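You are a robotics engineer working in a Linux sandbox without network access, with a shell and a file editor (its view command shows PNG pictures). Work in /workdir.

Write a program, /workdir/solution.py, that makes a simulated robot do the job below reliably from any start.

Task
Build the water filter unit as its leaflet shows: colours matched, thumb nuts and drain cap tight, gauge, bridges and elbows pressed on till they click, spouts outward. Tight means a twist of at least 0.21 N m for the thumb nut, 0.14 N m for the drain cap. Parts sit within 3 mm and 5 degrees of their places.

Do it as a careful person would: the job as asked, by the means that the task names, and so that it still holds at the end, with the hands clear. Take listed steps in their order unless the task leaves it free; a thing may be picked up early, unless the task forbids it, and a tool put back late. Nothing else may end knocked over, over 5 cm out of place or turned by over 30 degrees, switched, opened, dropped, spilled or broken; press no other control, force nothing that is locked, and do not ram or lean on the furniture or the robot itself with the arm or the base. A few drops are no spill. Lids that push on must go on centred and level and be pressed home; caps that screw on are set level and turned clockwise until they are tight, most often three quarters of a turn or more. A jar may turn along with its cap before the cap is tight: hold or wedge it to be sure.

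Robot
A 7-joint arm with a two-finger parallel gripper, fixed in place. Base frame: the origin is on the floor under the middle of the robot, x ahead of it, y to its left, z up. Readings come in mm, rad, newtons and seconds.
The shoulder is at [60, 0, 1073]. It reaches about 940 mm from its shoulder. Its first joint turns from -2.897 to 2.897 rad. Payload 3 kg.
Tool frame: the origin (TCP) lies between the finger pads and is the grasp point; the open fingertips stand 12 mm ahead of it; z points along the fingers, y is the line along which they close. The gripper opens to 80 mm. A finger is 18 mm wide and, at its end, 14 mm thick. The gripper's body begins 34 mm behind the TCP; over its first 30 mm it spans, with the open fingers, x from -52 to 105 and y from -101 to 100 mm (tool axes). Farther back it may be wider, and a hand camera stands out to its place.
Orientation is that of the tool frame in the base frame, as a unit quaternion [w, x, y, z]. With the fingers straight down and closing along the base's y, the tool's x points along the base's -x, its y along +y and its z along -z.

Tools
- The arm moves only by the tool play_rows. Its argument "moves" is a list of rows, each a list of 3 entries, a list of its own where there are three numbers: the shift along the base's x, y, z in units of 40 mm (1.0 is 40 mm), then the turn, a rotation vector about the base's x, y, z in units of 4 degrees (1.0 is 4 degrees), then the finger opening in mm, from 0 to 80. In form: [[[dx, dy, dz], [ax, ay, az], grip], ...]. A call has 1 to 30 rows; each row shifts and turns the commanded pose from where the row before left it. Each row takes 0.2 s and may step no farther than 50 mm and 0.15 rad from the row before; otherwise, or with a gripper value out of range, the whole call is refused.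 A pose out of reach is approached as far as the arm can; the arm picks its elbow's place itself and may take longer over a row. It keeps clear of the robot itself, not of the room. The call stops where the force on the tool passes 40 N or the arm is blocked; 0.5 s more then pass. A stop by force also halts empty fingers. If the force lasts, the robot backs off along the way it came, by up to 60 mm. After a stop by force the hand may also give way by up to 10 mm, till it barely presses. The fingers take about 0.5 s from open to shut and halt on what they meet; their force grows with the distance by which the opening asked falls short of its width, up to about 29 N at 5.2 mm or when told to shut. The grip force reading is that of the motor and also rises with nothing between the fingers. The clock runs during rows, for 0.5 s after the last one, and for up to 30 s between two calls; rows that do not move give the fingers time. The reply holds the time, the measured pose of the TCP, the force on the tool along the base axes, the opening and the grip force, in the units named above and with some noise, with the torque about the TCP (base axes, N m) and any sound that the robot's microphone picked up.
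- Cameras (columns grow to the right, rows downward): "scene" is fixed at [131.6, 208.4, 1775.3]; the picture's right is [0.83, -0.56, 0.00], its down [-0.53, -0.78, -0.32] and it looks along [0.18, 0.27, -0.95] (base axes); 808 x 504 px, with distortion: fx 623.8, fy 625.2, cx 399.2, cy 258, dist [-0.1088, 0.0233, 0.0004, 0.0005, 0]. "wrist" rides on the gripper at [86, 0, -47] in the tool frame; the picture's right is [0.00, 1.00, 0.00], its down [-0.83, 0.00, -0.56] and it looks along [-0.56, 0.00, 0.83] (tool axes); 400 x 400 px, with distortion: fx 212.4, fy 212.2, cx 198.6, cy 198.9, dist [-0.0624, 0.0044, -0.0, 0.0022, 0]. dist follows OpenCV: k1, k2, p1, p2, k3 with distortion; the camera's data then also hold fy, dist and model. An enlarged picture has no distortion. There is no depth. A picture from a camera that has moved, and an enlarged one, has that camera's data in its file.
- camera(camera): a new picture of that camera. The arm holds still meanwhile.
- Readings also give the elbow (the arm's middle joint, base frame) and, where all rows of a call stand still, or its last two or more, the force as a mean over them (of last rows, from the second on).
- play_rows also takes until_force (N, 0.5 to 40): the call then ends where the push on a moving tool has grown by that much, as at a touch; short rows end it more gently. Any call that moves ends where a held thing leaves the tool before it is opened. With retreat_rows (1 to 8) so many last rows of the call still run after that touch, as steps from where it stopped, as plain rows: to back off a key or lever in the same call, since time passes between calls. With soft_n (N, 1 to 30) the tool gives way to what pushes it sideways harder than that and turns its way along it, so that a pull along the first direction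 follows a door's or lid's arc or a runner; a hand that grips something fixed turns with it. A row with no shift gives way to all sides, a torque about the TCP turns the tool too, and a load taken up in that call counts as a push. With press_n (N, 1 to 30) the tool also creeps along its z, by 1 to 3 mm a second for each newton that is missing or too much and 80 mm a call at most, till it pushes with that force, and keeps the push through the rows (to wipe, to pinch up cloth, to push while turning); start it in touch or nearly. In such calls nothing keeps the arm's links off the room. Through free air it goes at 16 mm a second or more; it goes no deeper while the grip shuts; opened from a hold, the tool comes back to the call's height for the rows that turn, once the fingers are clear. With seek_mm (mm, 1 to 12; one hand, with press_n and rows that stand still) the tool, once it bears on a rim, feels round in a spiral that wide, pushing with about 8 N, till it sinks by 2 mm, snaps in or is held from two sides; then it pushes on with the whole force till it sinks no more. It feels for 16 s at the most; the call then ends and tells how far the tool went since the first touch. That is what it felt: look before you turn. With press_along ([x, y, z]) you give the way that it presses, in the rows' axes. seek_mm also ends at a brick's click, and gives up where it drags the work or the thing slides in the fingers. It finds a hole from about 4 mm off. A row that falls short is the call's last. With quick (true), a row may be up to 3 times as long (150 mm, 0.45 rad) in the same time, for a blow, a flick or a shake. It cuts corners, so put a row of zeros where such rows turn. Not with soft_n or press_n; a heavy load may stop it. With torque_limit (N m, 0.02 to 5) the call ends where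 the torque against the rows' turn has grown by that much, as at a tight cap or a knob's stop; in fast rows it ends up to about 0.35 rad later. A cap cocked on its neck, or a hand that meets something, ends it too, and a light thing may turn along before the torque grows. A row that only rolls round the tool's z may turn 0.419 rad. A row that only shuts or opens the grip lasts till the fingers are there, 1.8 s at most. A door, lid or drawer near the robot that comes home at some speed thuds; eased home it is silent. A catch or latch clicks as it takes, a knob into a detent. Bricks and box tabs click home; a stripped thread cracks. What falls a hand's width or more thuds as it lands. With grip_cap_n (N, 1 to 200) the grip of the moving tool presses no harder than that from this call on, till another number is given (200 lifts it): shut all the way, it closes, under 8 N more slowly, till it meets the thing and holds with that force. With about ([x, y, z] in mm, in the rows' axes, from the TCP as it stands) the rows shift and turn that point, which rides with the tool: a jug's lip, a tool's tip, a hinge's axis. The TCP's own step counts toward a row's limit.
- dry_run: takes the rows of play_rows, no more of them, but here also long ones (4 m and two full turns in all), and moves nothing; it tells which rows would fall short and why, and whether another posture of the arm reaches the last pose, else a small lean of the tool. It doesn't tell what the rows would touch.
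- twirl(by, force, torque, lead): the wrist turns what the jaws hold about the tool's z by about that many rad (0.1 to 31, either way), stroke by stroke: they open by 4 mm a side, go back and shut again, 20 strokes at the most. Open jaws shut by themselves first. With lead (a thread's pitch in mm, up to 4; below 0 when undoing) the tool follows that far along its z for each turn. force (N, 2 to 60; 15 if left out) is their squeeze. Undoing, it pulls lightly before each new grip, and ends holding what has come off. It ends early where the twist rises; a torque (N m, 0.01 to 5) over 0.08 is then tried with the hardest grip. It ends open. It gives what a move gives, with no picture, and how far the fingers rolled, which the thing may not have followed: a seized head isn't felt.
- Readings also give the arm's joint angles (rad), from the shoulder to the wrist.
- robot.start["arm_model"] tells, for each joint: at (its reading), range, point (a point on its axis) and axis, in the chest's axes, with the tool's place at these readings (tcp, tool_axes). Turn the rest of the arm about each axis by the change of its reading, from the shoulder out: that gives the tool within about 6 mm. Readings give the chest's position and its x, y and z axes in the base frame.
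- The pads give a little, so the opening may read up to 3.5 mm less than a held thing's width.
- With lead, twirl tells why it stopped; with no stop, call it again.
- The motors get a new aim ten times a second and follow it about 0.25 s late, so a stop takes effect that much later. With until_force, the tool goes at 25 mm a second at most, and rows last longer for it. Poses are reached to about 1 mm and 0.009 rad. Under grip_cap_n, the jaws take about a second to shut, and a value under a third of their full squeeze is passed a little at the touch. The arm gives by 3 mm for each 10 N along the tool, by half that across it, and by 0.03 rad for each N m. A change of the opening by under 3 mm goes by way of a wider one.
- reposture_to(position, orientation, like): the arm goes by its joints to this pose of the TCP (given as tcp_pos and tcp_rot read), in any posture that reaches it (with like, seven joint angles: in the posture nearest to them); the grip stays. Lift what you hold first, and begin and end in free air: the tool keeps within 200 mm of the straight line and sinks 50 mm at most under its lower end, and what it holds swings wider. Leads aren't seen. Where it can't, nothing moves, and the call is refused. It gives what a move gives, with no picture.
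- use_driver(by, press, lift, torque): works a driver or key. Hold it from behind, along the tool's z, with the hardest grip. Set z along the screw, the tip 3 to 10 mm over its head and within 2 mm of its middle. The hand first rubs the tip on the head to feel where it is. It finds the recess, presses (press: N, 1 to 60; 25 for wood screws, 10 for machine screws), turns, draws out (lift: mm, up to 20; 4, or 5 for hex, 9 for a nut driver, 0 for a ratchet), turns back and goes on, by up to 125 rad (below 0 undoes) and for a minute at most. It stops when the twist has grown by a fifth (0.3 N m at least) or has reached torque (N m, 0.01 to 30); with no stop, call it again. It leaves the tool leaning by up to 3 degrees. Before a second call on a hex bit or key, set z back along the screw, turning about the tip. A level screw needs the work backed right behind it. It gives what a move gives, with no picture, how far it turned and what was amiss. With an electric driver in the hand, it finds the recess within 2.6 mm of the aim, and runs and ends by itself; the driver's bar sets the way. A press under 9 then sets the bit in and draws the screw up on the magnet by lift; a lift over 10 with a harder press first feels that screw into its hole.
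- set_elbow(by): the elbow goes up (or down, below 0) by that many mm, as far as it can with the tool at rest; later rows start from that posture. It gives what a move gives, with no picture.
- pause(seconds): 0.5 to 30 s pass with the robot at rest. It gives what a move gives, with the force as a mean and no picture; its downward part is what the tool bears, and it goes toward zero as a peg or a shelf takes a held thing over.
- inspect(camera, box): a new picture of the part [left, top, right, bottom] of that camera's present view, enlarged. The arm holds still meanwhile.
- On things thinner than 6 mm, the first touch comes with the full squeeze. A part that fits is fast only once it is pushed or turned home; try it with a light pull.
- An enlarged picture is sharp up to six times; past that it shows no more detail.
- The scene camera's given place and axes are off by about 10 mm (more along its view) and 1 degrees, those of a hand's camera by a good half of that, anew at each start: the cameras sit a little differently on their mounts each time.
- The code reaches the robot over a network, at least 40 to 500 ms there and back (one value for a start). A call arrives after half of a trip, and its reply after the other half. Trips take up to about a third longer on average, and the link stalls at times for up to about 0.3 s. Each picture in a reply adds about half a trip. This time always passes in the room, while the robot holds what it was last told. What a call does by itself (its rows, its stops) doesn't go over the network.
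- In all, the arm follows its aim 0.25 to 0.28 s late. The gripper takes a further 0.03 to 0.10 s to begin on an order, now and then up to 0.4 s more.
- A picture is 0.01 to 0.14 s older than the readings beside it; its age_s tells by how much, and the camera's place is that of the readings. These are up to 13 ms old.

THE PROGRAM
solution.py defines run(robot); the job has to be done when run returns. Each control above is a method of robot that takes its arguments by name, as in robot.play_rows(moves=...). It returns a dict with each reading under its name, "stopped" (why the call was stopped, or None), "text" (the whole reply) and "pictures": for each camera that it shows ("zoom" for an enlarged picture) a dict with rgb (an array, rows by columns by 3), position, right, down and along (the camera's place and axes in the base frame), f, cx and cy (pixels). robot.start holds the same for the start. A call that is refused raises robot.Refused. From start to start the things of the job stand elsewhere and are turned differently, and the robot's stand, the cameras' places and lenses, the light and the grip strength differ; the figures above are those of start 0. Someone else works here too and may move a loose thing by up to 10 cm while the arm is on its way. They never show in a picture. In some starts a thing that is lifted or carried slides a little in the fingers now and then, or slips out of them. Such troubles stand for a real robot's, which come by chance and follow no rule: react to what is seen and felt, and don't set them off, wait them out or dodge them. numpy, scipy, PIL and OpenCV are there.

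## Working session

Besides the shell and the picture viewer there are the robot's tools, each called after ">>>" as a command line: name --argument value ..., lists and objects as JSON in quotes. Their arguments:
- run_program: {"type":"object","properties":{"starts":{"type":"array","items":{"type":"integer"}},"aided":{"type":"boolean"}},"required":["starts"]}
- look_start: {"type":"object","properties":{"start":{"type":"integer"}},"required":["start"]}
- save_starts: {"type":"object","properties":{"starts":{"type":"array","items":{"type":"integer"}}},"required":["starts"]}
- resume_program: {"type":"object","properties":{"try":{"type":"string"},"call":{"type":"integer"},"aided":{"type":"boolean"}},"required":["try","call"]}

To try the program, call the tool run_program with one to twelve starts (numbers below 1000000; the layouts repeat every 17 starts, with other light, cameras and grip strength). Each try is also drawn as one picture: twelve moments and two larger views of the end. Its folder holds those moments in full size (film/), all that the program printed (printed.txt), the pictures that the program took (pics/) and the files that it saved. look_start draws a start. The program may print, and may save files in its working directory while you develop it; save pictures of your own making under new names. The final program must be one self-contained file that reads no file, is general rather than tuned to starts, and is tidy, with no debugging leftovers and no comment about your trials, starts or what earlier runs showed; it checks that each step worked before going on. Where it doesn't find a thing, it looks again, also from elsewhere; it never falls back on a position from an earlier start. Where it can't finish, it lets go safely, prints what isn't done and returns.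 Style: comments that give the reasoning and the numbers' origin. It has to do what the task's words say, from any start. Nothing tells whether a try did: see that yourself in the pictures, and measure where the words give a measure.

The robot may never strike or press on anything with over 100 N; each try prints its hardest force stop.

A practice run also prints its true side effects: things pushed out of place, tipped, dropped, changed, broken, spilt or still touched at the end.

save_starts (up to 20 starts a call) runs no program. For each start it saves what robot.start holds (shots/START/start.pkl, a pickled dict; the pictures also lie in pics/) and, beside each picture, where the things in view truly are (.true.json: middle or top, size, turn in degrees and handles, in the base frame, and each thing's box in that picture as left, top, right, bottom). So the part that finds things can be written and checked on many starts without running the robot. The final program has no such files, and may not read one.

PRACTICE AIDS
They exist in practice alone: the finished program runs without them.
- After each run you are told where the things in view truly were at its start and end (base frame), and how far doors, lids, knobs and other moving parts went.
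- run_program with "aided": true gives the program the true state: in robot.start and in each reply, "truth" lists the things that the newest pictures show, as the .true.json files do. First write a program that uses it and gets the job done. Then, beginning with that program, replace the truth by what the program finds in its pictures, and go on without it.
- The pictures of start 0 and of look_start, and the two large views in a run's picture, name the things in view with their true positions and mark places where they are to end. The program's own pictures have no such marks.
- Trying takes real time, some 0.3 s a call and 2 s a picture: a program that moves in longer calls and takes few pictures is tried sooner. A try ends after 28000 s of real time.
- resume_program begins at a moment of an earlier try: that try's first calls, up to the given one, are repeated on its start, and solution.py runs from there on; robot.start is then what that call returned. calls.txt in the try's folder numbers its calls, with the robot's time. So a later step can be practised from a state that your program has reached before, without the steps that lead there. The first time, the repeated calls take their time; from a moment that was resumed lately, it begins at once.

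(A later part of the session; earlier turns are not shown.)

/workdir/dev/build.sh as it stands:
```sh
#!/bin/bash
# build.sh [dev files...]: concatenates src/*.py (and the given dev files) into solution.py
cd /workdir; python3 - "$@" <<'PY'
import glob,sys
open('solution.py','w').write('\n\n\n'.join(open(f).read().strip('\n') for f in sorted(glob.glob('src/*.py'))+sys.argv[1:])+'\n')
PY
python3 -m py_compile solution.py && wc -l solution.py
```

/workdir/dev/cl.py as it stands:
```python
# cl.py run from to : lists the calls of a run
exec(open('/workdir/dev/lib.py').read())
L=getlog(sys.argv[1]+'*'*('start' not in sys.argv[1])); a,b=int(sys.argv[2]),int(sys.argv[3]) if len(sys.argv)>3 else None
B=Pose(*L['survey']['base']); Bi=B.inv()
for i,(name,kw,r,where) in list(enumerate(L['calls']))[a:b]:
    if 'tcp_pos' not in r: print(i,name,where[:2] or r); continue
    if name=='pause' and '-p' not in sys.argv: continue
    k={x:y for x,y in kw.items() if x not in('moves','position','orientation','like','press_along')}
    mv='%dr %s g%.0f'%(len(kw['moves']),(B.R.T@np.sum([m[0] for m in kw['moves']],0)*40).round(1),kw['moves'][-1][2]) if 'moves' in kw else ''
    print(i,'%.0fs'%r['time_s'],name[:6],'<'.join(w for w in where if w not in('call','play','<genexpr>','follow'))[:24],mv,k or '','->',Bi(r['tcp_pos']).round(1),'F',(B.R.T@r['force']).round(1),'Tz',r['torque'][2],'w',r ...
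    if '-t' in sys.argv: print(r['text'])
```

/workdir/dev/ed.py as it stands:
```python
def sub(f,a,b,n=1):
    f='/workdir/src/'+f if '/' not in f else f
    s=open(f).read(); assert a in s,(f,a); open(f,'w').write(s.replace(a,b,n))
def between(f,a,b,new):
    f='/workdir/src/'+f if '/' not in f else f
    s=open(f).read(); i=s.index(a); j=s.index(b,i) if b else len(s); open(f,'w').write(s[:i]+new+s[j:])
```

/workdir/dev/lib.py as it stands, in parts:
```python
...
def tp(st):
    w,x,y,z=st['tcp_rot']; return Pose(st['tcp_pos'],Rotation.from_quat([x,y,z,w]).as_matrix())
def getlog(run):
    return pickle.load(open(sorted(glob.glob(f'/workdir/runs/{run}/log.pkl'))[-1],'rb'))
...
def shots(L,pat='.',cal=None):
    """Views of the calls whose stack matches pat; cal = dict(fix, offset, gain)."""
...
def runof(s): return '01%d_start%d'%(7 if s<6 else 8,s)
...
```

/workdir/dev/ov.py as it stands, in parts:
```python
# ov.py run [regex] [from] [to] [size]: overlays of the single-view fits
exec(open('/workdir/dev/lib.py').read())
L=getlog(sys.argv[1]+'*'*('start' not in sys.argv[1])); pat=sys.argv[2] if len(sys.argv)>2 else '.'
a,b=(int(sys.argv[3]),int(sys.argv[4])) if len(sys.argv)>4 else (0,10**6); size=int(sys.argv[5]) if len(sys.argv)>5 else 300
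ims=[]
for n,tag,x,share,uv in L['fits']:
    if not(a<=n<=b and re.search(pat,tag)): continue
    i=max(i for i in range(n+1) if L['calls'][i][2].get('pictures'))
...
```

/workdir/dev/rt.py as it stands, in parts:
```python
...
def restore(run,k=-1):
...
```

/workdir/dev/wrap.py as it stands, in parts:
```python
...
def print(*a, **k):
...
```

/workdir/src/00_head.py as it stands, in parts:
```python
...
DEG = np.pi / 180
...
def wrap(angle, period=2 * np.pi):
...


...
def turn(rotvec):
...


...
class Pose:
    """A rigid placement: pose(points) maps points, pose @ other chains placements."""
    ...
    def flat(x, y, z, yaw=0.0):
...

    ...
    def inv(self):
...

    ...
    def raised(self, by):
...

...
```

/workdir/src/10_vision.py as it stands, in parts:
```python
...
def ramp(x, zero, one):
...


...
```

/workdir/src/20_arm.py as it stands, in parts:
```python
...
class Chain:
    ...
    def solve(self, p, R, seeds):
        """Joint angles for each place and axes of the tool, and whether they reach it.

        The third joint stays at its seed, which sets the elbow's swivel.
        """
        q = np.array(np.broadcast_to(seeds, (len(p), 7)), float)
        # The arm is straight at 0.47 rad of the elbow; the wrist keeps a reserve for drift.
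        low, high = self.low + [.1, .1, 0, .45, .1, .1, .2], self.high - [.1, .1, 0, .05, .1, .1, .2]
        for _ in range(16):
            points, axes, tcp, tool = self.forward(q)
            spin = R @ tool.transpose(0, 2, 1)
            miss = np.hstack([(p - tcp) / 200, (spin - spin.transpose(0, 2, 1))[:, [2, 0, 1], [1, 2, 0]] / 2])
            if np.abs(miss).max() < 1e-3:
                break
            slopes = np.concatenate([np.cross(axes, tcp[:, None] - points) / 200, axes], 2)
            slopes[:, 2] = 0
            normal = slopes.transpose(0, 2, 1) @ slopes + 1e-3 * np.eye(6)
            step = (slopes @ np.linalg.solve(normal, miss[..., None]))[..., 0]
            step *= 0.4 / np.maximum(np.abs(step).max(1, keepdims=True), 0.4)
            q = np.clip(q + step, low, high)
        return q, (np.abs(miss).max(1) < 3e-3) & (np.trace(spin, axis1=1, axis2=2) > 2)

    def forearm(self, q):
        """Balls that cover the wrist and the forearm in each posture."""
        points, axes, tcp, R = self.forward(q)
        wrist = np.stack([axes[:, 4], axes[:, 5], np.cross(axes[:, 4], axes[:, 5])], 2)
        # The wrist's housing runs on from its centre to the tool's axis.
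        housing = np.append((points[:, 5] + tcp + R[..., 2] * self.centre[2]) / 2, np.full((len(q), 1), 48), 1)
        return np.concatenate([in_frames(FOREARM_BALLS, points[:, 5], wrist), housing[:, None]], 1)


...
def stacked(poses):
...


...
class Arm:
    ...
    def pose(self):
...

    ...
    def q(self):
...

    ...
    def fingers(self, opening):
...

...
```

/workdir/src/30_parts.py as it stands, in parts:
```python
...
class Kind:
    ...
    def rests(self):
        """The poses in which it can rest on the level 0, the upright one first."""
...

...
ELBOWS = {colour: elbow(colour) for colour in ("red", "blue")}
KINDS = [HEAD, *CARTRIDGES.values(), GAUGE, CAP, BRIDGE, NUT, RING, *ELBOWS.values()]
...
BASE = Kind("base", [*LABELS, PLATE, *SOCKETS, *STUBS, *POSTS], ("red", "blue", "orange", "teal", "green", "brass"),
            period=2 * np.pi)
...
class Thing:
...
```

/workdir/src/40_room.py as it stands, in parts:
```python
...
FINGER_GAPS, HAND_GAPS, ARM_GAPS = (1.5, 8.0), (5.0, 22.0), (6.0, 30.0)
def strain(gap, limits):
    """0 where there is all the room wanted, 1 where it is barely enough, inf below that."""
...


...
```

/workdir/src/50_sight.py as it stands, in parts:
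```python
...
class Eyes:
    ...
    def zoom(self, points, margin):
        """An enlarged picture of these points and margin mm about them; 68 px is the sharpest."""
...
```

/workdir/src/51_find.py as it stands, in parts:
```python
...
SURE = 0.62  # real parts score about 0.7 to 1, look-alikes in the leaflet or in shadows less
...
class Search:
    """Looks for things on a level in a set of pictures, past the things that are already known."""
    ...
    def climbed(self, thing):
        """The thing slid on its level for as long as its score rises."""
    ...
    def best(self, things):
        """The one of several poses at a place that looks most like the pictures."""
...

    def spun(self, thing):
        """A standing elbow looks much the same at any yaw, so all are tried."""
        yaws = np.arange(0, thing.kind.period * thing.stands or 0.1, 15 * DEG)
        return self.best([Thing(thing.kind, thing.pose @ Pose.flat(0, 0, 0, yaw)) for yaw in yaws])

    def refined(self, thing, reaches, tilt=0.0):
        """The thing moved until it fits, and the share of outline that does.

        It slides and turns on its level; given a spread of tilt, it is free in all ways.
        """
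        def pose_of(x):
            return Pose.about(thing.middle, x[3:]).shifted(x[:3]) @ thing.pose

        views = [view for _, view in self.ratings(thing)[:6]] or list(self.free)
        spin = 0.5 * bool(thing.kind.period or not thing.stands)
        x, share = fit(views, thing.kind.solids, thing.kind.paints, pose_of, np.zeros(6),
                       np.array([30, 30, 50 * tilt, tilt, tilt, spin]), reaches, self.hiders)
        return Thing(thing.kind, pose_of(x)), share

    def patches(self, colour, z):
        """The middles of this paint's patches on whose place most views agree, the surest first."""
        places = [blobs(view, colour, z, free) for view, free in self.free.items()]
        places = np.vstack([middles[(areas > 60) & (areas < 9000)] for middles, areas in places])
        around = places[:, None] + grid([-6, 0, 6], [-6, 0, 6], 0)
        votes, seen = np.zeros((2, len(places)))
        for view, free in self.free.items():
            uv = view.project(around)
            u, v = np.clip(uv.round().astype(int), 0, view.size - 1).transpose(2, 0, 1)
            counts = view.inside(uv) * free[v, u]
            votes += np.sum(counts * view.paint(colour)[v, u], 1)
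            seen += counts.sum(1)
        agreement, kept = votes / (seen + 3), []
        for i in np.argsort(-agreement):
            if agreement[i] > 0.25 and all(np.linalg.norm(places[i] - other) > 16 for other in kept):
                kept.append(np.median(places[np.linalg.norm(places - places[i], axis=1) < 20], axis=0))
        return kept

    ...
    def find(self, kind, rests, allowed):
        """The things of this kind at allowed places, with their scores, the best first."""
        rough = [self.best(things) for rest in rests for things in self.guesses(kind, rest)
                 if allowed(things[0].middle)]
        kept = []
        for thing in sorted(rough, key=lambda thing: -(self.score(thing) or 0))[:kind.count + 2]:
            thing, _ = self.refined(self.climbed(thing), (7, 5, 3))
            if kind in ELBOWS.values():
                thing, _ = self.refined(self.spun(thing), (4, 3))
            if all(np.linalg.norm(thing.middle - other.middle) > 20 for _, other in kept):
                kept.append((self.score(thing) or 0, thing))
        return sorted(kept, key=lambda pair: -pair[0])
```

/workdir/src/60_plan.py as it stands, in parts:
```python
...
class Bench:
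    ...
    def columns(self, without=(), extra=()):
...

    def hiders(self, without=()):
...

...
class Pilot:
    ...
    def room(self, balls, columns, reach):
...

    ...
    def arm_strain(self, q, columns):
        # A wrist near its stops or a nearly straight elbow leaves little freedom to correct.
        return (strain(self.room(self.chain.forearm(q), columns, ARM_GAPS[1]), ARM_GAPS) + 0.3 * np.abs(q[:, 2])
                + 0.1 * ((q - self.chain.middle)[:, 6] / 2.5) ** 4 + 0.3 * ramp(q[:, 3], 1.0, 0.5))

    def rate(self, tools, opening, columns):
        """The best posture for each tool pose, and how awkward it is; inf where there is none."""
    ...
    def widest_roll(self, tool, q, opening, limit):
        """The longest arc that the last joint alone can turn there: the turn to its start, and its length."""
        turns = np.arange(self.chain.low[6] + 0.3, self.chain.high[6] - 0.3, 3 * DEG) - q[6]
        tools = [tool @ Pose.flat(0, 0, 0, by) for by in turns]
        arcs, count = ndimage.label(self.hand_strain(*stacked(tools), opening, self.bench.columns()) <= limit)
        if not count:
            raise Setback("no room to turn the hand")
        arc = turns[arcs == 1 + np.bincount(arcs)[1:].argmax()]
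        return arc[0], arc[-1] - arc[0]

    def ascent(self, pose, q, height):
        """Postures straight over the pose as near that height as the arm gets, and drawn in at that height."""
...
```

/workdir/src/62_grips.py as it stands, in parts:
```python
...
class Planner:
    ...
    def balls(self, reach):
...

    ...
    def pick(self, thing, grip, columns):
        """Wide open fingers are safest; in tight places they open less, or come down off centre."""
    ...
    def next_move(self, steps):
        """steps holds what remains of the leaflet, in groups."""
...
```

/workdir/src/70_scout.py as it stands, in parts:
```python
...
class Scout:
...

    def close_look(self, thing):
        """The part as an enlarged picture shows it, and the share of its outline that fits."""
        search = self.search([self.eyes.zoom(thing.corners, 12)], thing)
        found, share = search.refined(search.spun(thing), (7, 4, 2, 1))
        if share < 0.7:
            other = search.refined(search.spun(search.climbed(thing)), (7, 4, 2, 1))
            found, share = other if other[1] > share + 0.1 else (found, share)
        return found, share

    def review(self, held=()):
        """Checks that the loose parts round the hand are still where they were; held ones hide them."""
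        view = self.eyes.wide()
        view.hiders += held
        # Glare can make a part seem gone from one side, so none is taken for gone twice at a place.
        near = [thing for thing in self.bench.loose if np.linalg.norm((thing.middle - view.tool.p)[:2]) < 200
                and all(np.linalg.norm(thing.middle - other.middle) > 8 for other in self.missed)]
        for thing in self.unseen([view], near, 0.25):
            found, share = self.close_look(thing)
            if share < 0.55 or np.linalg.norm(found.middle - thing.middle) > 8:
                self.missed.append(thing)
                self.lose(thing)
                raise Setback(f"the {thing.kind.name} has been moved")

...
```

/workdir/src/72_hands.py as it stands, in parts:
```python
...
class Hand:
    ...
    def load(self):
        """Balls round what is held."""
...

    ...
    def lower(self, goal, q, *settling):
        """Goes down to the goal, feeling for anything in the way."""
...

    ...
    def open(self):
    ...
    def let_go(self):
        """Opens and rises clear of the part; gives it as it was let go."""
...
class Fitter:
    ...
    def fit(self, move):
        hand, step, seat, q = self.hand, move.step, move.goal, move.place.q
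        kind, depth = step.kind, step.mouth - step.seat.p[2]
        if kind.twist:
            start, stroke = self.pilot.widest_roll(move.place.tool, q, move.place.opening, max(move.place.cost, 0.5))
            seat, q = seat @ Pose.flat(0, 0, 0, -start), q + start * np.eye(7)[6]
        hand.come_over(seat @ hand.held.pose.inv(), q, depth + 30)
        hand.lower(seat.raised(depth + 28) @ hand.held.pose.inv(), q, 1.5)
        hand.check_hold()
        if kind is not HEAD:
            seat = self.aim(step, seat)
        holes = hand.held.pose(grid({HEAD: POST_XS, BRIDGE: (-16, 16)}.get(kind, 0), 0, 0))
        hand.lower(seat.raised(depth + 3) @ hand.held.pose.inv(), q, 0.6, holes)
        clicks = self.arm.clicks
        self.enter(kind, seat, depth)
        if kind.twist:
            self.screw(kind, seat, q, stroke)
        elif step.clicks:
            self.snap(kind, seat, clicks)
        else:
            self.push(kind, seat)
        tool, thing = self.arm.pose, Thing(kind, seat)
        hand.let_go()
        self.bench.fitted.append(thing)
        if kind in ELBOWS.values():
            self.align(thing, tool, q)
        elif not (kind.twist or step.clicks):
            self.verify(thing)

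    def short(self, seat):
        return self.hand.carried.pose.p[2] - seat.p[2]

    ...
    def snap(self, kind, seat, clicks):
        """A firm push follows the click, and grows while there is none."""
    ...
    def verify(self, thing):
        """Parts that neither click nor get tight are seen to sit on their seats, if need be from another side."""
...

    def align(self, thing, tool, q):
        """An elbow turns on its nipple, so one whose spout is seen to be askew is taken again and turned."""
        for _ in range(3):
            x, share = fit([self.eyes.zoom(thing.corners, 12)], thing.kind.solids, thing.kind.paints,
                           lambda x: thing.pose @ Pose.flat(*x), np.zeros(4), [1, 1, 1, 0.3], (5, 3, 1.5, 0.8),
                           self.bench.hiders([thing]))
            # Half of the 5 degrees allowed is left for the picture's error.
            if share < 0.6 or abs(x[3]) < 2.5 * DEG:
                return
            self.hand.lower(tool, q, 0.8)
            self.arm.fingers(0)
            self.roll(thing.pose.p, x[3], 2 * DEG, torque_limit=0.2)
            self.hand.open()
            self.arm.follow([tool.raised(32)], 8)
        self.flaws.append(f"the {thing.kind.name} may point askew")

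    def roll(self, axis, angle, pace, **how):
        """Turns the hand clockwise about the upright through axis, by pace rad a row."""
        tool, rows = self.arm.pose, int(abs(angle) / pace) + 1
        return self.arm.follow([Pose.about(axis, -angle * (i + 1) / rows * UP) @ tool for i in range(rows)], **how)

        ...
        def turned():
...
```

```bash
cd /workdir && cat runs/025_start9/dev.txt; echo; ls runs/025_start9; python3 dev/cl.py 025_start9 0 40 | cut -c1-170
```

```text
mark 1180 0.007

#0 blue elbow(260,-72) c0.0 L0 s0.0 pin(0.7,0.7,-7.1)0.86
**[9] Setback: the blue elbow stands otherwise than it seemed base(-0.1,-0.6)0.65 base(-0.4,-0.3)0.93
#29 blue elbow(259,-84) c0.0 L0 s0.0 pin(1.5,1.6,-8.2)0.62 pin(1.5,1.6,-8.2)0.62
**[37] Setback: the blue elbow stands otherwise than it seemed base(-0.1,-0.2)0.93
#57 red elbow(-35,-225) c0.1 L0 s0.0 pin(0.6,0.1,0.3)0.84 hold(-0.6,-0.3,-0.2,-0.2)0.91 aim(-1.3,-0.1)0.69 end(1.2,0.3,-0.3) align(-1.3,0.1,11.4)0.93 !![94 play_r] heard: pop align(-1.7,-0.2)0.90
#98 blue elbow(258,-82) c0.4 L10 s-0.4
**[98] Setback: no clear way there base(-0.1,-0.2)0.93
#118 blue elbow(259,-82) c0.9 L10 s-0.4
**[118] Setback: no clear way there base(0.0,0.0)0.93
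#138 blue elbow(259,-82) c0.9 L0 s0.0 pin(-1.1,-0.0,-6.6)0.91
**[147] Setback: the blue elbow stands otherwise than it seemed base(0.1,0.2)0.93
#167 blue elbow(258,-83) c1.0 L0 s0.0 pin(-0.1,-0.3)0.79 hold(0.1,-0.1,-0.5,1.5)0.71 aim(-0.8,0.4)0.57 end(-0.4,-0.7,0.1) align(-0.9,-0.6,11.1)0.71 !![203 play_r] heard: pop align(-0.0,-0.6,0.3)0.83 base(-0.1,-0.2)0.93
**[216] Done: the filter unit is built.
**[216] 
cpu 28 s, calls 217, pictures 58
calls.txt
dev.txt
film
film.png
log.pkl
marks.pkl
pics
printed.txt
solution.py
0 2208s start run<<module><_run_code<_   -> [  3.8 -13.  350.1] F [ 0.3  0.1 -0.5] Tz 0.01 w 23.4 
1 2212s play_r travel<come_over<grasp<t 15r [ 254.8  -72.2 -162.8] g23  -> [258.9 -83.4 188.9] F [ 0.4 -0.8 -0.5] Tz -0.07 w 23.4 
2 2214s repost settle<travel<come_over<   -> [258.9 -85.  187.4] F [ 0.1 -0.1  0.2] Tz -0.03 w 23.4 
3 2215s play_r stand<fingers<grasp<take 1r [0. 0. 0.] g35  -> [259.  -85.  187.4] F [-0.1 -0.5  0.9] Tz 0.04 w 34.8 
5 camera ['wide', 'review']
6 2222s play_r lower<_lower2<grasp<take 11r [  -0.3   -0.2 -135.4] g35 {'until_force': 3.5} -> [259.5 -85.5  53. ] F [0.1 0.8 0.1] Tz -0.01 w 34.8 
7 2223s repost settle<lower<_lower2<gra   -> [258.6 -85.2  50.1] F [-0.7  0.4 -0.4] Tz -0.01 w 34.8 
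9 inspect ['zoom', 'close_look']
10 2227s play_r rise<back_off<recover<wo 9r [ 0.  0. 35.] g35 {'until_force': 9} -> [258.2 -85.2  85.3] F [-0.1  0.3  0.3] Tz 0.02 w 34.8 
11 2232s play_r travel<visit<look_down_o 16r [-254.3   67.2  264.7] g35  -> [  5.8 -19.3 349.7] F [ 0.4  0.2 -0.1] Tz -0.03 w 34.8 
12 2233s repost settle<travel<visit<look   -> [  3.8 -18.1 350.1] F [ 0.6  0.2 -0.2] Tz -0.01 w 34.8 
14 camera ['wide', 'check_base']
15 inspect ['zoom', 'check_base']
16 inspect ['zoom', 'check_base']
17 camera ['wide', 'check_base']
18 2240s play_r travel<visit<look_down_o 12r [ 227.3 -115.1  -70. ] g35  -> [ 231.2 -133.5  279.9] F [ 0.5 -0.5  0.7] Tz -0.02 w 34.8 
19 2241s repost settle<travel<visit<look   -> [ 230.7 -133.   279.5] F [ 0.1  0.8 -0.1] Tz 0.01 w 34.8 
21 camera ['wide', 'from_three_sides']
22 2246s play_r travel<visit<look_down_o 12r [-17.6  63.   -0. ] g35  -> [214.4 -70.6 280.2] F [-0.9  0.3 -0.1] Tz 0.02 w 34.8 
23 2247s repost settle<travel<visit<look   -> [214.2 -69.7 280.2] F [-0.2  0.9  0.8] Tz 0.02 w 34.8 
25 camera ['wide', 'from_three_sides']
26 2254s play_r travel<visit<look_down_o 23r [ 82.2 -57.7  -0.2] g35  -> [ 297.4 -127.2  279.5] F [-0.2  0.8 -0.1] Tz 0.0 w 34.8 
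27 2255s repost settle<travel<visit<look   -> [ 296.2 -127.   280.6] F [ 0.5 -0.5  0.6] Tz -0.01 w 34.8 
29 camera ['wide', 'from_three_sides']
30 2259s play_r travel<come_over<grasp<t 11r [-36.8  43.  -93.2] g35  -> [260.3 -84.7 185.8] F [-0.1 -0.3 -0.6] Tz -0.01 w 34.8 
31 2260s repost settle<travel<come_over<   -> [259.3 -84.1 187.3] F [ 0.1 -0.4  0.8] Tz -0.03 w 34.8 
33 camera ['wide', 'review']
34 2268s play_r lower<_lower2<grasp<take 11r [  -0.2    0.2 -135.7] g35 {'until_force': 3.5} -> [258.9 -84.3  52.1] F [-1.1 -0.1  0.4] Tz 0.03 w 34.8 
35 2269s repost settle<lower<_lower2<gra   -> [259.8 -84.3  49.7] F [ 0.9 -1.   0.5] Tz 0.01 w 34.8 
37 inspect ['zoom', 'close_look']
38 2273s play_r rise<back_off<recover<wo 9r [ 0.  0. 35.] g35 {'until_force': 9} -> [259.9 -83.4  85.1] F [-0.3  0.6 -0.5] Tz 0.0 w 34.8 
39 2277s play_r travel<visit<look_down_o 16r [-256.1   69.7  264.9] g35  -> [  4.2 -13.8 351. ] F [ 0.7 -0.7 -1.7] Tz -0.01 w 34.8 
```

View /workdir/runs/025_start9/film.png

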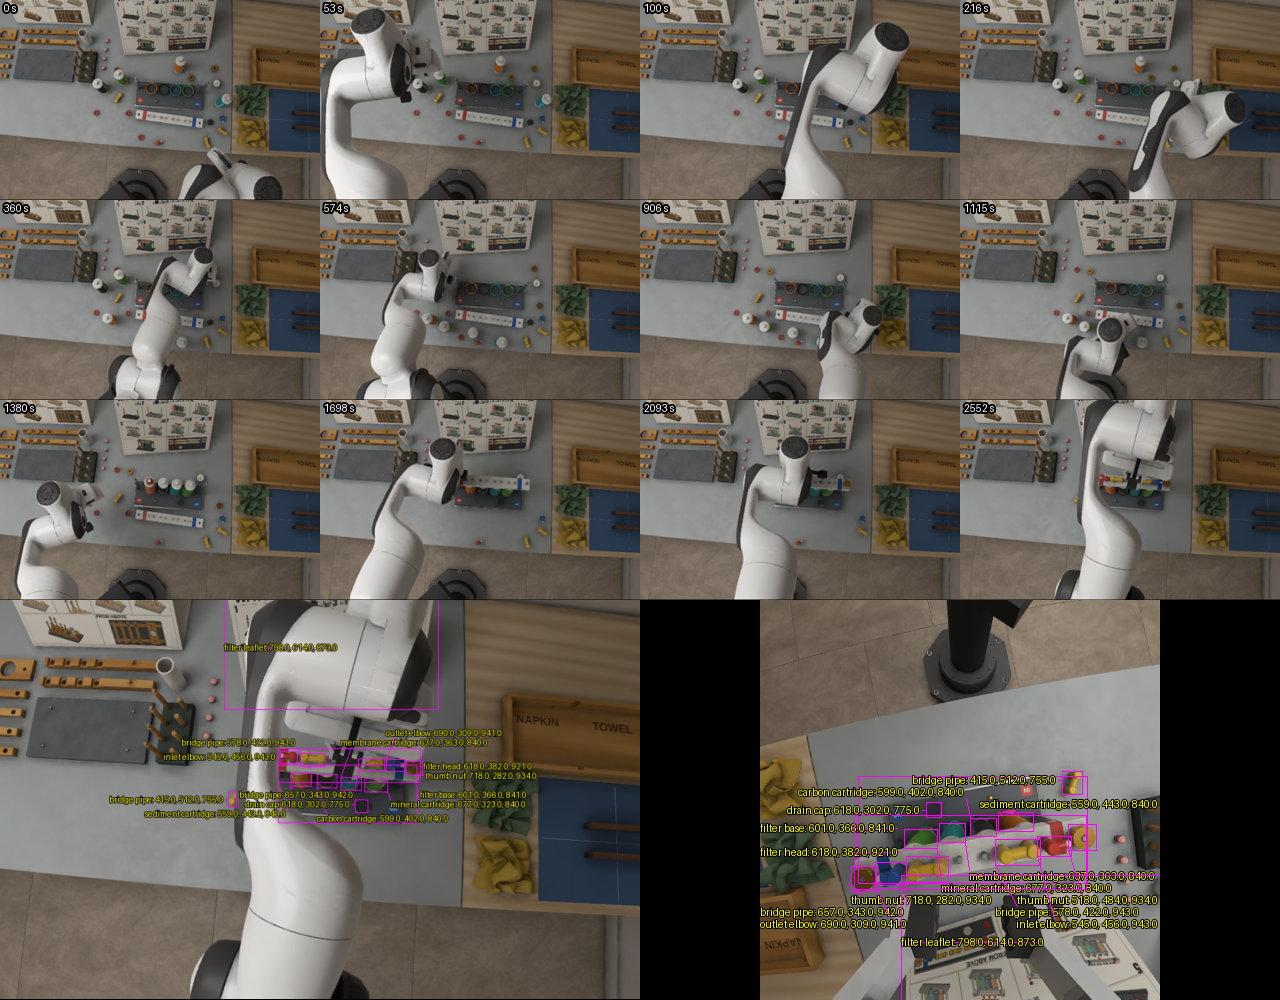

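```bash
cd /workdir && python3 dev/cl.py 025_start9 84 98 | cut -c1-190; python3 dev/cl.py 025_start9 200 205 | cut -c1-190; grep -n -i "40 N\|force" runs/025_start9/calls.txt | grep -v until_force | head -5; python3 - <<'EOF'
exec(open('/workdir/dev/lib.py').read())
for run in ('024_start9','025_start9'):
    L=getlog(run)
    T=[c[2]['truth'] for c in L['calls'] if c[2].get('truth')]
    print(run,sorted({tuple(t['centre']) for TT in T[-6:] for t in TT if 'bridge' in t['name']}))
L=getlog('025_start9'); print(L['calls'][94][2]['text'][:900])
print([ (i,c[2]['stopped']) for i,c in enumerate(L['calls']) if c[2].get('stopped')])
EOF
python3 dev/ov.py 025_start9 'pin|align' 0 220 250
```

```text
84 2348s play_r stand<press<enter<fit<ca 13r [0. 0. 0.] g0 {'press_n': 4} -> [-96.3  23.5 212. ] F [2.5 1.  1.2] Tz 0.01 w 16.6 
85 2350s play_r stand<press<snap<fit<car 7r [0. 0. 0.] g0 {'press_n': 9} -> [-95.9  23.4 206.7] F [ 2.6 -2.1  8.8] Tz 0.01 w 16.6 
86 2352s play_r stand<fingers<open<let_g 1r [0. 0. 0.] g27  -> [-96.   23.4 206.8] F [0.4 0.2 0.5] Tz 0.02 w 27.5 
87 2354s play_r rise<let_go<_let_go2<fit 4r [ 0.   0.  31.5] g27  -> [-97.1  22.6 233.3] F [-0.4 -0.6 -0.1] Tz 0.01 w 27.5 
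89 inspect ['zoom', 'align']
90 2357s play_r lower<_lower2<align<fit< 3r [  1.2   0.9 -24.5] g27 {'until_force': 3.5} -> [-95.9  23.6 208.6] F [-0.9  0.2  0.3] Tz -0.01 w 27.5 
91 2358s repost settle<lower<_lower2<ali   -> [-96.   23.3 206.7] F [-0.6 -0.2 -0.9] Tz 0.01 w 27.5 
93 2360s play_r stand<fingers<align<fit< 1r [0. 0. 0.] g0  -> [-96.   23.3 206.7] F [0.8 0.6 0.9] Tz 0.0 w 16.6 
94 2362s play_r roll<align<fit<carry_out 6r [ 0.  -0.1  0. ] g0 {'torque_limit': 0.2} -> [-95.9  23.6 207.5] F [ 0.1 -0.2  2. ] Tz -0.01 w 16.6 
95 2363s play_r stand<fingers<open<align 1r [0. 0. 0.] g27  -> [-95.   23.4 207. ] F [ 0.4  0.1 -0.6] Tz -0.02 w 27.4 
96 2365s play_r align<fit<carry_out<_car 4r [-0.8 -0.  31.7] g27  -> [-96.2  23.4 237.9] F [ 0.5 -0.8 -0.8] Tz 0.04 w 27.4 
200 2530s repost settle<lower<_lower2<ali   -> [ 95.3  23.3 207.2] F [-0.5 -0.1  0.8] Tz -0.04 w 26.7 
202 2532s play_r stand<fingers<align<fit< 1r [0. 0. 0.] g0  -> [ 95.3  23.3 207.5] F [-0.6  1.1  0.3] Tz 0.01 w 16.2 
203 2534s play_r roll<align<fit<carry_out 6r [-0.1  0.   0. ] g0 {'torque_limit': 0.2} -> [ 95.6  23.3 207.4] F [ 0.8 -0.1  1.8] Tz 0.0 w 16.2 
204 2536s play_r stand<fingers<open<align 1r [0. 0. 0.] g27  -> [ 95.6  23.4 206.4] F [-0.5 -0.2  0.1] Tz 0.01 w 26.4 
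024_start9 [(580.0, 423.0, 942.0), (619.0, 383.0, 942.0)]
025_start9 [(415.0, 512.0, 755.0), (578.0, 422.0, 943.0)]
time_s: 2362.1
tcp_pos: [550.6, 450.7, 947.3]
tcp_rot: [0.001, 0.381, 0.925, 0.001]
force: [-0.1, -0.2, 2.0]
torque: [0.01, 0.01, -0.01]
width: 16.6
grasp_force: 44.3
joint angles: [0.635, 0.485, 0.124, 1.721, -0.07, 0.939, 1.567]
elbow: [230.8, 135.6, 1312.5]
joints allow a turn about the tool's z of: [0.524, -5.585]
chest position: [-0.0, -0.1, 1072.9]
chest axes: [[1.0, 0.0, 0.0001], [0.0, 1.0, 0.0], [-0.0001, 0.0, 1.0]]
heard: pop
stops so far: 1, the hardest at 40 N
[]
10
```

View /workdir/dev/t.png

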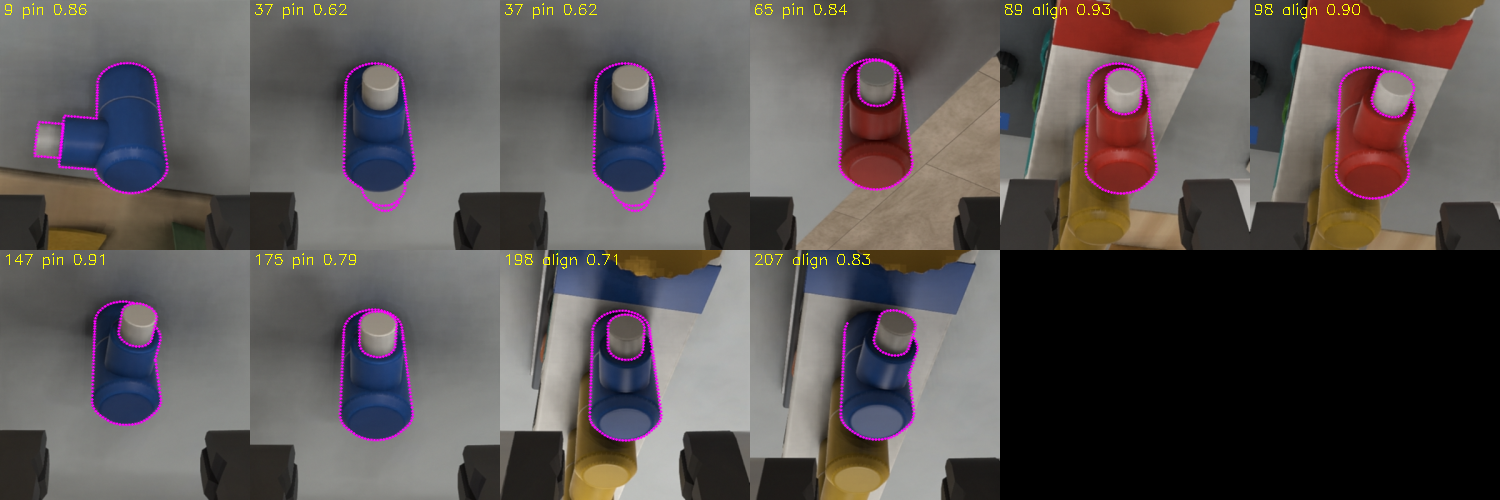

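```bash
cd /workdir && python3 - <<'EOF'
exec(open('/workdir/dev/ed.py').read())
between('70_scout.py','    def close_look(','    def review(','''    def close_look(self, thing):
        """The part as an enlarged picture shows it, and the share of its outline that fits."""
        search = self.search([self.eyes.zoom(thing.corners, 12)], thing)
        found, share = search.closest(thing)
        if share < 0.7:
            other = search.closest(search.climbed(thing))
            found, share = other if other[1] > share + 0.1 else (found, share)
        return found, share

''')
between('51_find.py','    def spun(','    def refined(','')
sub('51_find.py','''    def patches(''','''    def closest(self, thing):
        """The same from close by. Only its outline tells which way a standing elbow points, so all yaws are tried."""
        yaws = np.arange(0, 360, 30) * DEG if thing.kind in ELBOWS.values() and thing.stands else [0]
        return max((self.refined(Thing(thing.kind, thing.pose @ Pose.flat(0, 0, 0, yaw)), (7, 4, 2, 1)) for yaw in yaws),
                   key=lambda found: found[1])

    def patches(''')
sub('51_find.py','''                thing, _ = self.refined(self.spun(thing), (4, 3))
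''','''                thing, _ = self.refined(self.best(kind.turned(thing.rest, thing.mark)), (4, 3))
''')
EOF
grep -n "spun" src/*.py; cat > /tmp/r.py <<'EOF'
exec(open('/workdir/dev/rt.py').read().split("if __name__")[0])
M=pickle.load(open('/workdir/runs/025_start9/marks.pkl','rb')); print([D['call'] for D in M])
D,b,P,steps=restore('025_start9',3); pi=P.pilot
L=getlog('025_start9')
pi.spurned=[tp(L['calls'][i][2]).raised(-30) for i in (7,35)]
m=P.next_move(steps); print(m.thing.kind.name,m.cost,m.pick.q,pi.arm.q,pi.arm.pose.p)
goal=m.pick.tool.raised(b.level+187-m.pick.tool.p[2]); columns=b.columns()
for h in np.arange(180,520,40):
    c=pi.ascent(pi.arm.pose,pi.arm.q,b.level+h)+pi.ascent(goal,m.pick.q,b.level+h)[::-1]
    path=np.linspace(c[1],c[2],30); balls=pi.balls(path,30)
    print(h,pi.room(balls,columns,40).min(),pi.room(balls,columns,40)[[0,-1]],(balls[...,2]-balls[...,3]).min()-b.level,c[1],c[2])
EOF
python3 /tmp/r.py
```

```text
[0, 29, 57, 98, 118, 138, 167]
blue elbow 0.36272508295410133 [ 0.54  0.87 -0.4   1.71  0.78  0.61  1.79] [ 0.61  0.45  0.16  1.69 -0.08  1.01  1.37] [550.  450.8 978.2]
180 -51.33415985107422 [13.42  6.84] 6.957982768832835 [ 0.61  0.45  0.16  1.69 -0.08  1.01  1.37] [ 0.54  0.87 -0.4   1.71  0.78  0.61  1.79]
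220 -51.33415985107422 [13.42  6.84] 6.957982768832835 [ 0.61  0.45  0.16  1.69 -0.08  1.01  1.37] [ 0.54  0.87 -0.4   1.71  0.78  0.61  1.79]
260 -51.873748779296875 [32.7   6.84] 6.957982768832835 [ 0.61  0.43  0.16  1.67 -0.07  1.06  1.37] [ 0.54  0.87 -0.4   1.71  0.78  0.61  1.79]
300 -45.8856201171875 [40.    6.84] 6.957982768832835 [ 0.61  0.39  0.16  1.61 -0.07  1.15  1.37] [ 0.54  0.87 -0.4   1.71  0.78  0.61  1.79]
340 -40.43798828125 [40.    6.84] 6.957982768832835 [ 0.61  0.37  0.16  1.55 -0.06  1.24  1.36] [ 0.54  0.87 -0.4   1.71  0.78  0.61  1.79]
380 -34.2625732421875 [40.    6.84] 6.957982768832835 [ 0.62  0.36  0.16  1.46 -0.06  1.33  1.36] [ 0.54  0.87 -0.4   1.71  0.78  0.61  1.79]
420 -31.360675811767578 [40.    6.84] 6.957982768832835 [ 0.62  0.36  0.16  1.36 -0.05  1.44  1.36] [ 0.54  0.87 -0.4   1.71  0.78  0.61  1.79]
460 -33.9022216796875 [40.    6.84] 6.957982768832835 [ 0.63  0.38  0.16  1.22 -0.06  1.55  1.36] [ 0.54  0.87 -0.4   1.71  0.78  0.61  1.79]
500 -39.35992431640625 [40.    6.84] 6.957982768832835 [ 0.64  0.43  0.16  1.04 -0.06  1.68  1.36] [ 0.54  0.87 -0.4   1.71  0.78  0.61  1.79]
```

```bash
cd /workdir && cat >> /tmp/r.py <<'EOF'
print(pi.chain.low,pi.chain.high)
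ups=[m.pick.tool.raised(z) for z in (0,30,60,100,140,165,200,260)]
print(pi.chain.solve(*stacked(ups),m.pick.q)); print(m.pick.tool.p, m.pick.tool.R)
EOF
python3 /tmp/r.py | tail -14
```

```text
460 -33.9022216796875 [40.    6.84] 6.957982768832835 [ 0.63  0.38  0.16  1.22 -0.06  1.55  1.36] [ 0.54  0.87 -0.4   1.71  0.78  0.61  1.79]
500 -39.35992431640625 [40.    6.84] 6.957982768832835 [ 0.64  0.43  0.16  1.04 -0.06  1.68  1.36] [ 0.54  0.87 -0.4   1.71  0.78  0.61  1.79]
[-2.86 -1.73 -2.86  0.1  -2.86 -0.58 -3.65] [2.86 1.73 2.86 3.04 2.86 3.12 2.08]
(array([[ 0.54,  0.87, -0.4 ,  1.71,  0.78,  0.61,  1.79],
       [ 0.54,  0.8 , -0.4 ,  1.74,  0.72,  0.63,  1.83],
       [ 0.54,  0.74, -0.4 ,  1.76,  0.66,  0.66,  1.88],
       [ 0.53,  0.65, -0.4 ,  1.78,  0.58,  0.7 ,  1.88],
       [ 0.52,  0.57, -0.4 ,  1.79,  0.51,  0.75,  1.88],
       [ 0.52,  0.53, -0.4 ,  1.79,  0.47,  0.79,  1.88],
       [ 0.52,  0.48, -0.4 ,  1.77,  0.42,  0.85,  1.88],
       [ 0.51,  0.4 , -0.4 ,  1.72,  0.35,  0.96,  1.88]]), array([ True,  True,  True, False, False, False, False, False]))
[723.93 123.92 759.76] [[ 0.54  0.84  0.09]
 [ 0.82 -0.55  0.15]
 [ 0.17  0.   -0.98]]
```

```bash
cd /workdir && python3 - <<'EOF'
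exec(open('/workdir/dev/ed.py').read())
sub('20_arm.py','''        low, high = self.low + [.1, .1, 0, .45, .1, .1, .2], self.high - [.1, .1, 0, .05, .1, .1, .2]
''','''        low, high = self.low + [.1, .1, 0, .45, .1, .1, .15], self.high - [.1, .1, 0, .05, .1, .1, .15]
''')
sub('20_arm.py','''    def forearm(self, q):''','''    def rolls(self, q):
        """The last joint's usable range; as the hand rises, it takes over up to half of the fifth one's turn."""
        return (self.low[6] + 0.25 - 0.5 * np.minimum(q[..., 4], 0),
                self.high[6] - 0.25 - 0.5 * np.maximum(q[..., 4], 0))

    def forearm(self, q):''')
sub('60_plan.py','''        # A wrist near its stops or a nearly straight elbow leaves little freedom to correct.
        return (strain(self.room(self.chain.forearm(q), columns, ARM_GAPS[1]), ARM_GAPS) + 0.3 * np.abs(q[:, 2])
                + 0.1 * ((q - self.chain.middle)[:, 6] / 2.5) ** 4 + 0.3 * ramp(q[:, 3], 1.0, 0.5))
''','''        # A wrist near its stops or a nearly straight elbow leaves little freedom to correct.
        low, high = self.chain.rolls(q)
        return (strain(self.room(self.chain.forearm(q), columns, ARM_GAPS[1]), ARM_GAPS) + 0.3 * np.abs(q[:, 2])
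                + 0.1 * strain(np.minimum(q[:, 6] - low, high - q[:, 6]), (0, 1)) + 0.3 * ramp(q[:, 3], 1.0, 0.5))
''')
sub('60_plan.py','''np.arange(self.chain.low[6] + 0.3, self.chain.high[6] - 0.3, 3 * DEG) - q[6]''','''np.arange(*self.chain.rolls(q), 3 * DEG) - q[6]''')
between('51_find.py','            thing, _ = self.refined(self.climbed(thing), (7, 5, 3))','            if all(np.linalg','''            thing, _ = self.closest(self.climbed(thing), (7, 5, 3))
''')
between('51_find.py','    def closest(','    def patches(','''    def closest(self, thing, reaches=(7, 4, 2, 1)):
        """The same from all yaws for a standing elbow, as only its outline tells which way it points."""
        yaws = np.arange(0, 360, 30) * DEG if thing.kind in ELBOWS.values() and thing.stands else [0]
        fits = [self.refined(Thing(thing.kind, thing.pose @ Pose.flat(0, 0, 0, yaw)), reaches) for yaw in yaws]
        return max(fits, key=lambda found: found[1])

''')
between('72_hands.py','''        tool, thing = self.arm.pose, Thing(kind, seat)''','    def short(','''        tool, thing = self.arm.pose, Thing(kind, seat)
        hand.let_go()
        if kind in ELBOWS.values():
            self.align(thing, tool, q)
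        self.bench.fitted.append(thing)
        if not (kind.twist or step.clicks):
            self.verify(thing)

''')
between('72_hands.py','    def align(','    def roll(','''    def align(self, thing, tool, q):
        """An elbow whose spout is seen to be askew is taken again, turned, which pops it loose, and pressed anew."""
        arm, hand, seat = self.arm, self.hand, thing.pose
        for _ in range(3):
            x, share = fit([self.eyes.zoom(thing.corners, 12)], thing.kind.solids, thing.kind.paints,
                           lambda x: seat @ Pose.flat(*x), np.zeros(4), [1, 1, 1, 0.3], (5, 3, 1.5, 0.8),
                           self.bench.hiders())
            # Half of the 5 degrees allowed is left for the picture's error.
            if share < 0.6 or abs(x[3]) < 2.5 * DEG:
                return
            hand.lower(tool, q, 0.8)
            arm.fingers(0)
            hand.held = Thing(thing.kind, arm.pose.inv() @ seat @ Pose.flat(0, 0, 0, x[3]))
            self.roll(seat.p, x[3], 2 * DEG)
            self.snap(thing.kind, seat, arm.clicks)
            hand.let_go()
        self.flaws.append(f"the {thing.kind.name} may point askew")

''')
EOF
cat > dev/fd.py <<'EOF'
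exec(open('/workdir/dev/lib.py').read())
import time
for s in map(int,sys.argv[1:]):
    run=runof(s); L=getlog(run); cal=L['survey']; B=Pose(*cal['base'])
    V=shots(L,'survey',cal); t=time.time()
    T={}
    for c in L['calls']:
        for x in c[2].get('truth') or []: T[(x['name'],tuple(np.round(np.array(x['centre'])/5)))]=x
    T=list(T.values())
    known=[Thing(BASE,B)]; out=[]
    for kind in KINDS:
        F=Search(V,known,B.p[2]).find(kind,kind.rests[:1],lambda p:np.linalg.norm(p-B.p)<560)
        o=[]
        for n,(sc,th) in enumerate(F[:kind.count+1]):
            c=th.middle
            x=min(T,key=lambda x:np.linalg.norm(np.array(x['centre'][:2])-c[:2])); e=np.linalg.norm(np.array(x['centre'][:2])-c[:2])
            ok=e<9 and x['name'].split()[-1] in (kind.name.split()[-1],'pipe')
            dy=wrap(th.pose.yaw-x['yaw']*DEG-np.pi*(kind.name=='red elbow'),kind.period)/DEG if kind.period else 0
            if n<kind.count and (not ok or sc<.68 or e>3.5 or abs(dy)>5) or n==kind.count and sc>.55:
                o.append(('|' if n==kind.count else '')+'%.2f'%sc+('(%.1f,%d°)'%(e,dy) if ok else '[%d,%d]'%tuple(B.inv()(th.pose.p)[:2])))
        if o or len(F)<kind.count: out.append(kind.name+' '+' '.join(o)+' FEW'*(len(F)<kind.count))
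        known+=[th for sc,th in F[:kind.count] if sc>SURE]
    print(s,'%.0fs'%(time.time()-t),*out,sep='; ',flush=True)
EOF
export OMP_NUM_THREADS=1; (timeout 570 python3 dev/fd.py 0 1 2 3 4 5 6 7 > /tmp/a.txt 2>&1 &) ; timeout 570 python3 dev/fd.py 8 9 10 11 12 13 14 15 16 > /tmp/b.txt 2>&1; cat /tmp/a.txt /tmp/b.txt
```

```text
0; 70s; drain cap |0.59[241,-154]; bridge 0.86[-74,144]; red elbow 0.91[103,-203]; blue elbow 0.89[171,-210]
1; 74s; gauge |0.57[-107,-486]; drain cap |0.57[-419,174]; bridge 0.89[-2,-164]; red elbow 0.91[93,-173]; blue elbow 0.85[196,-105]
2; 79s; thumb nut |0.58[-485,234]; red elbow 0.94[191,-187]; blue elbow 0.86[4,-179]
3; 86s; bridge 0.91[125,-204]; red elbow 0.92[4,-215]; blue elbow 0.91[200,-19]
4; 86s; bridge 0.86[-183,-182]; red elbow 0.93[220,-127]; blue elbow 0.82[163,143]
5; 95s; bridge 0.93[49,-203]; seal ring |0.64[226,-31]; red elbow 0.97[220,-36]; blue elbow 0.91[149,-224]
8; 89s; blue elbow 0.85[117,-196]
9; 86s; bridge 0.93[254,-150]; red elbow 0.92[-39,-225]; blue elbow 0.88[254,-87]
10; 95s; red elbow 0.89(4.0,2°); blue elbow 0.85[187,-188]
11; 98s; black cartridge |0.56[-111,-543]; gauge |0.58[159,-469]; bridge 0.80[-72,-181]; red elbow 0.93[193,-222]; blue elbow 0.87[225,-29]
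12; 100s; gauge |0.56[-140,73]; bridge 0.92[181,-133]; red elbow 0.88[183,-230]; blue elbow 0.86[28,120]
```

```bash
cd /workdir && pkill -f fd.py; dev/build.sh dev/wrap.py
```

```text
2458 solution.py
```

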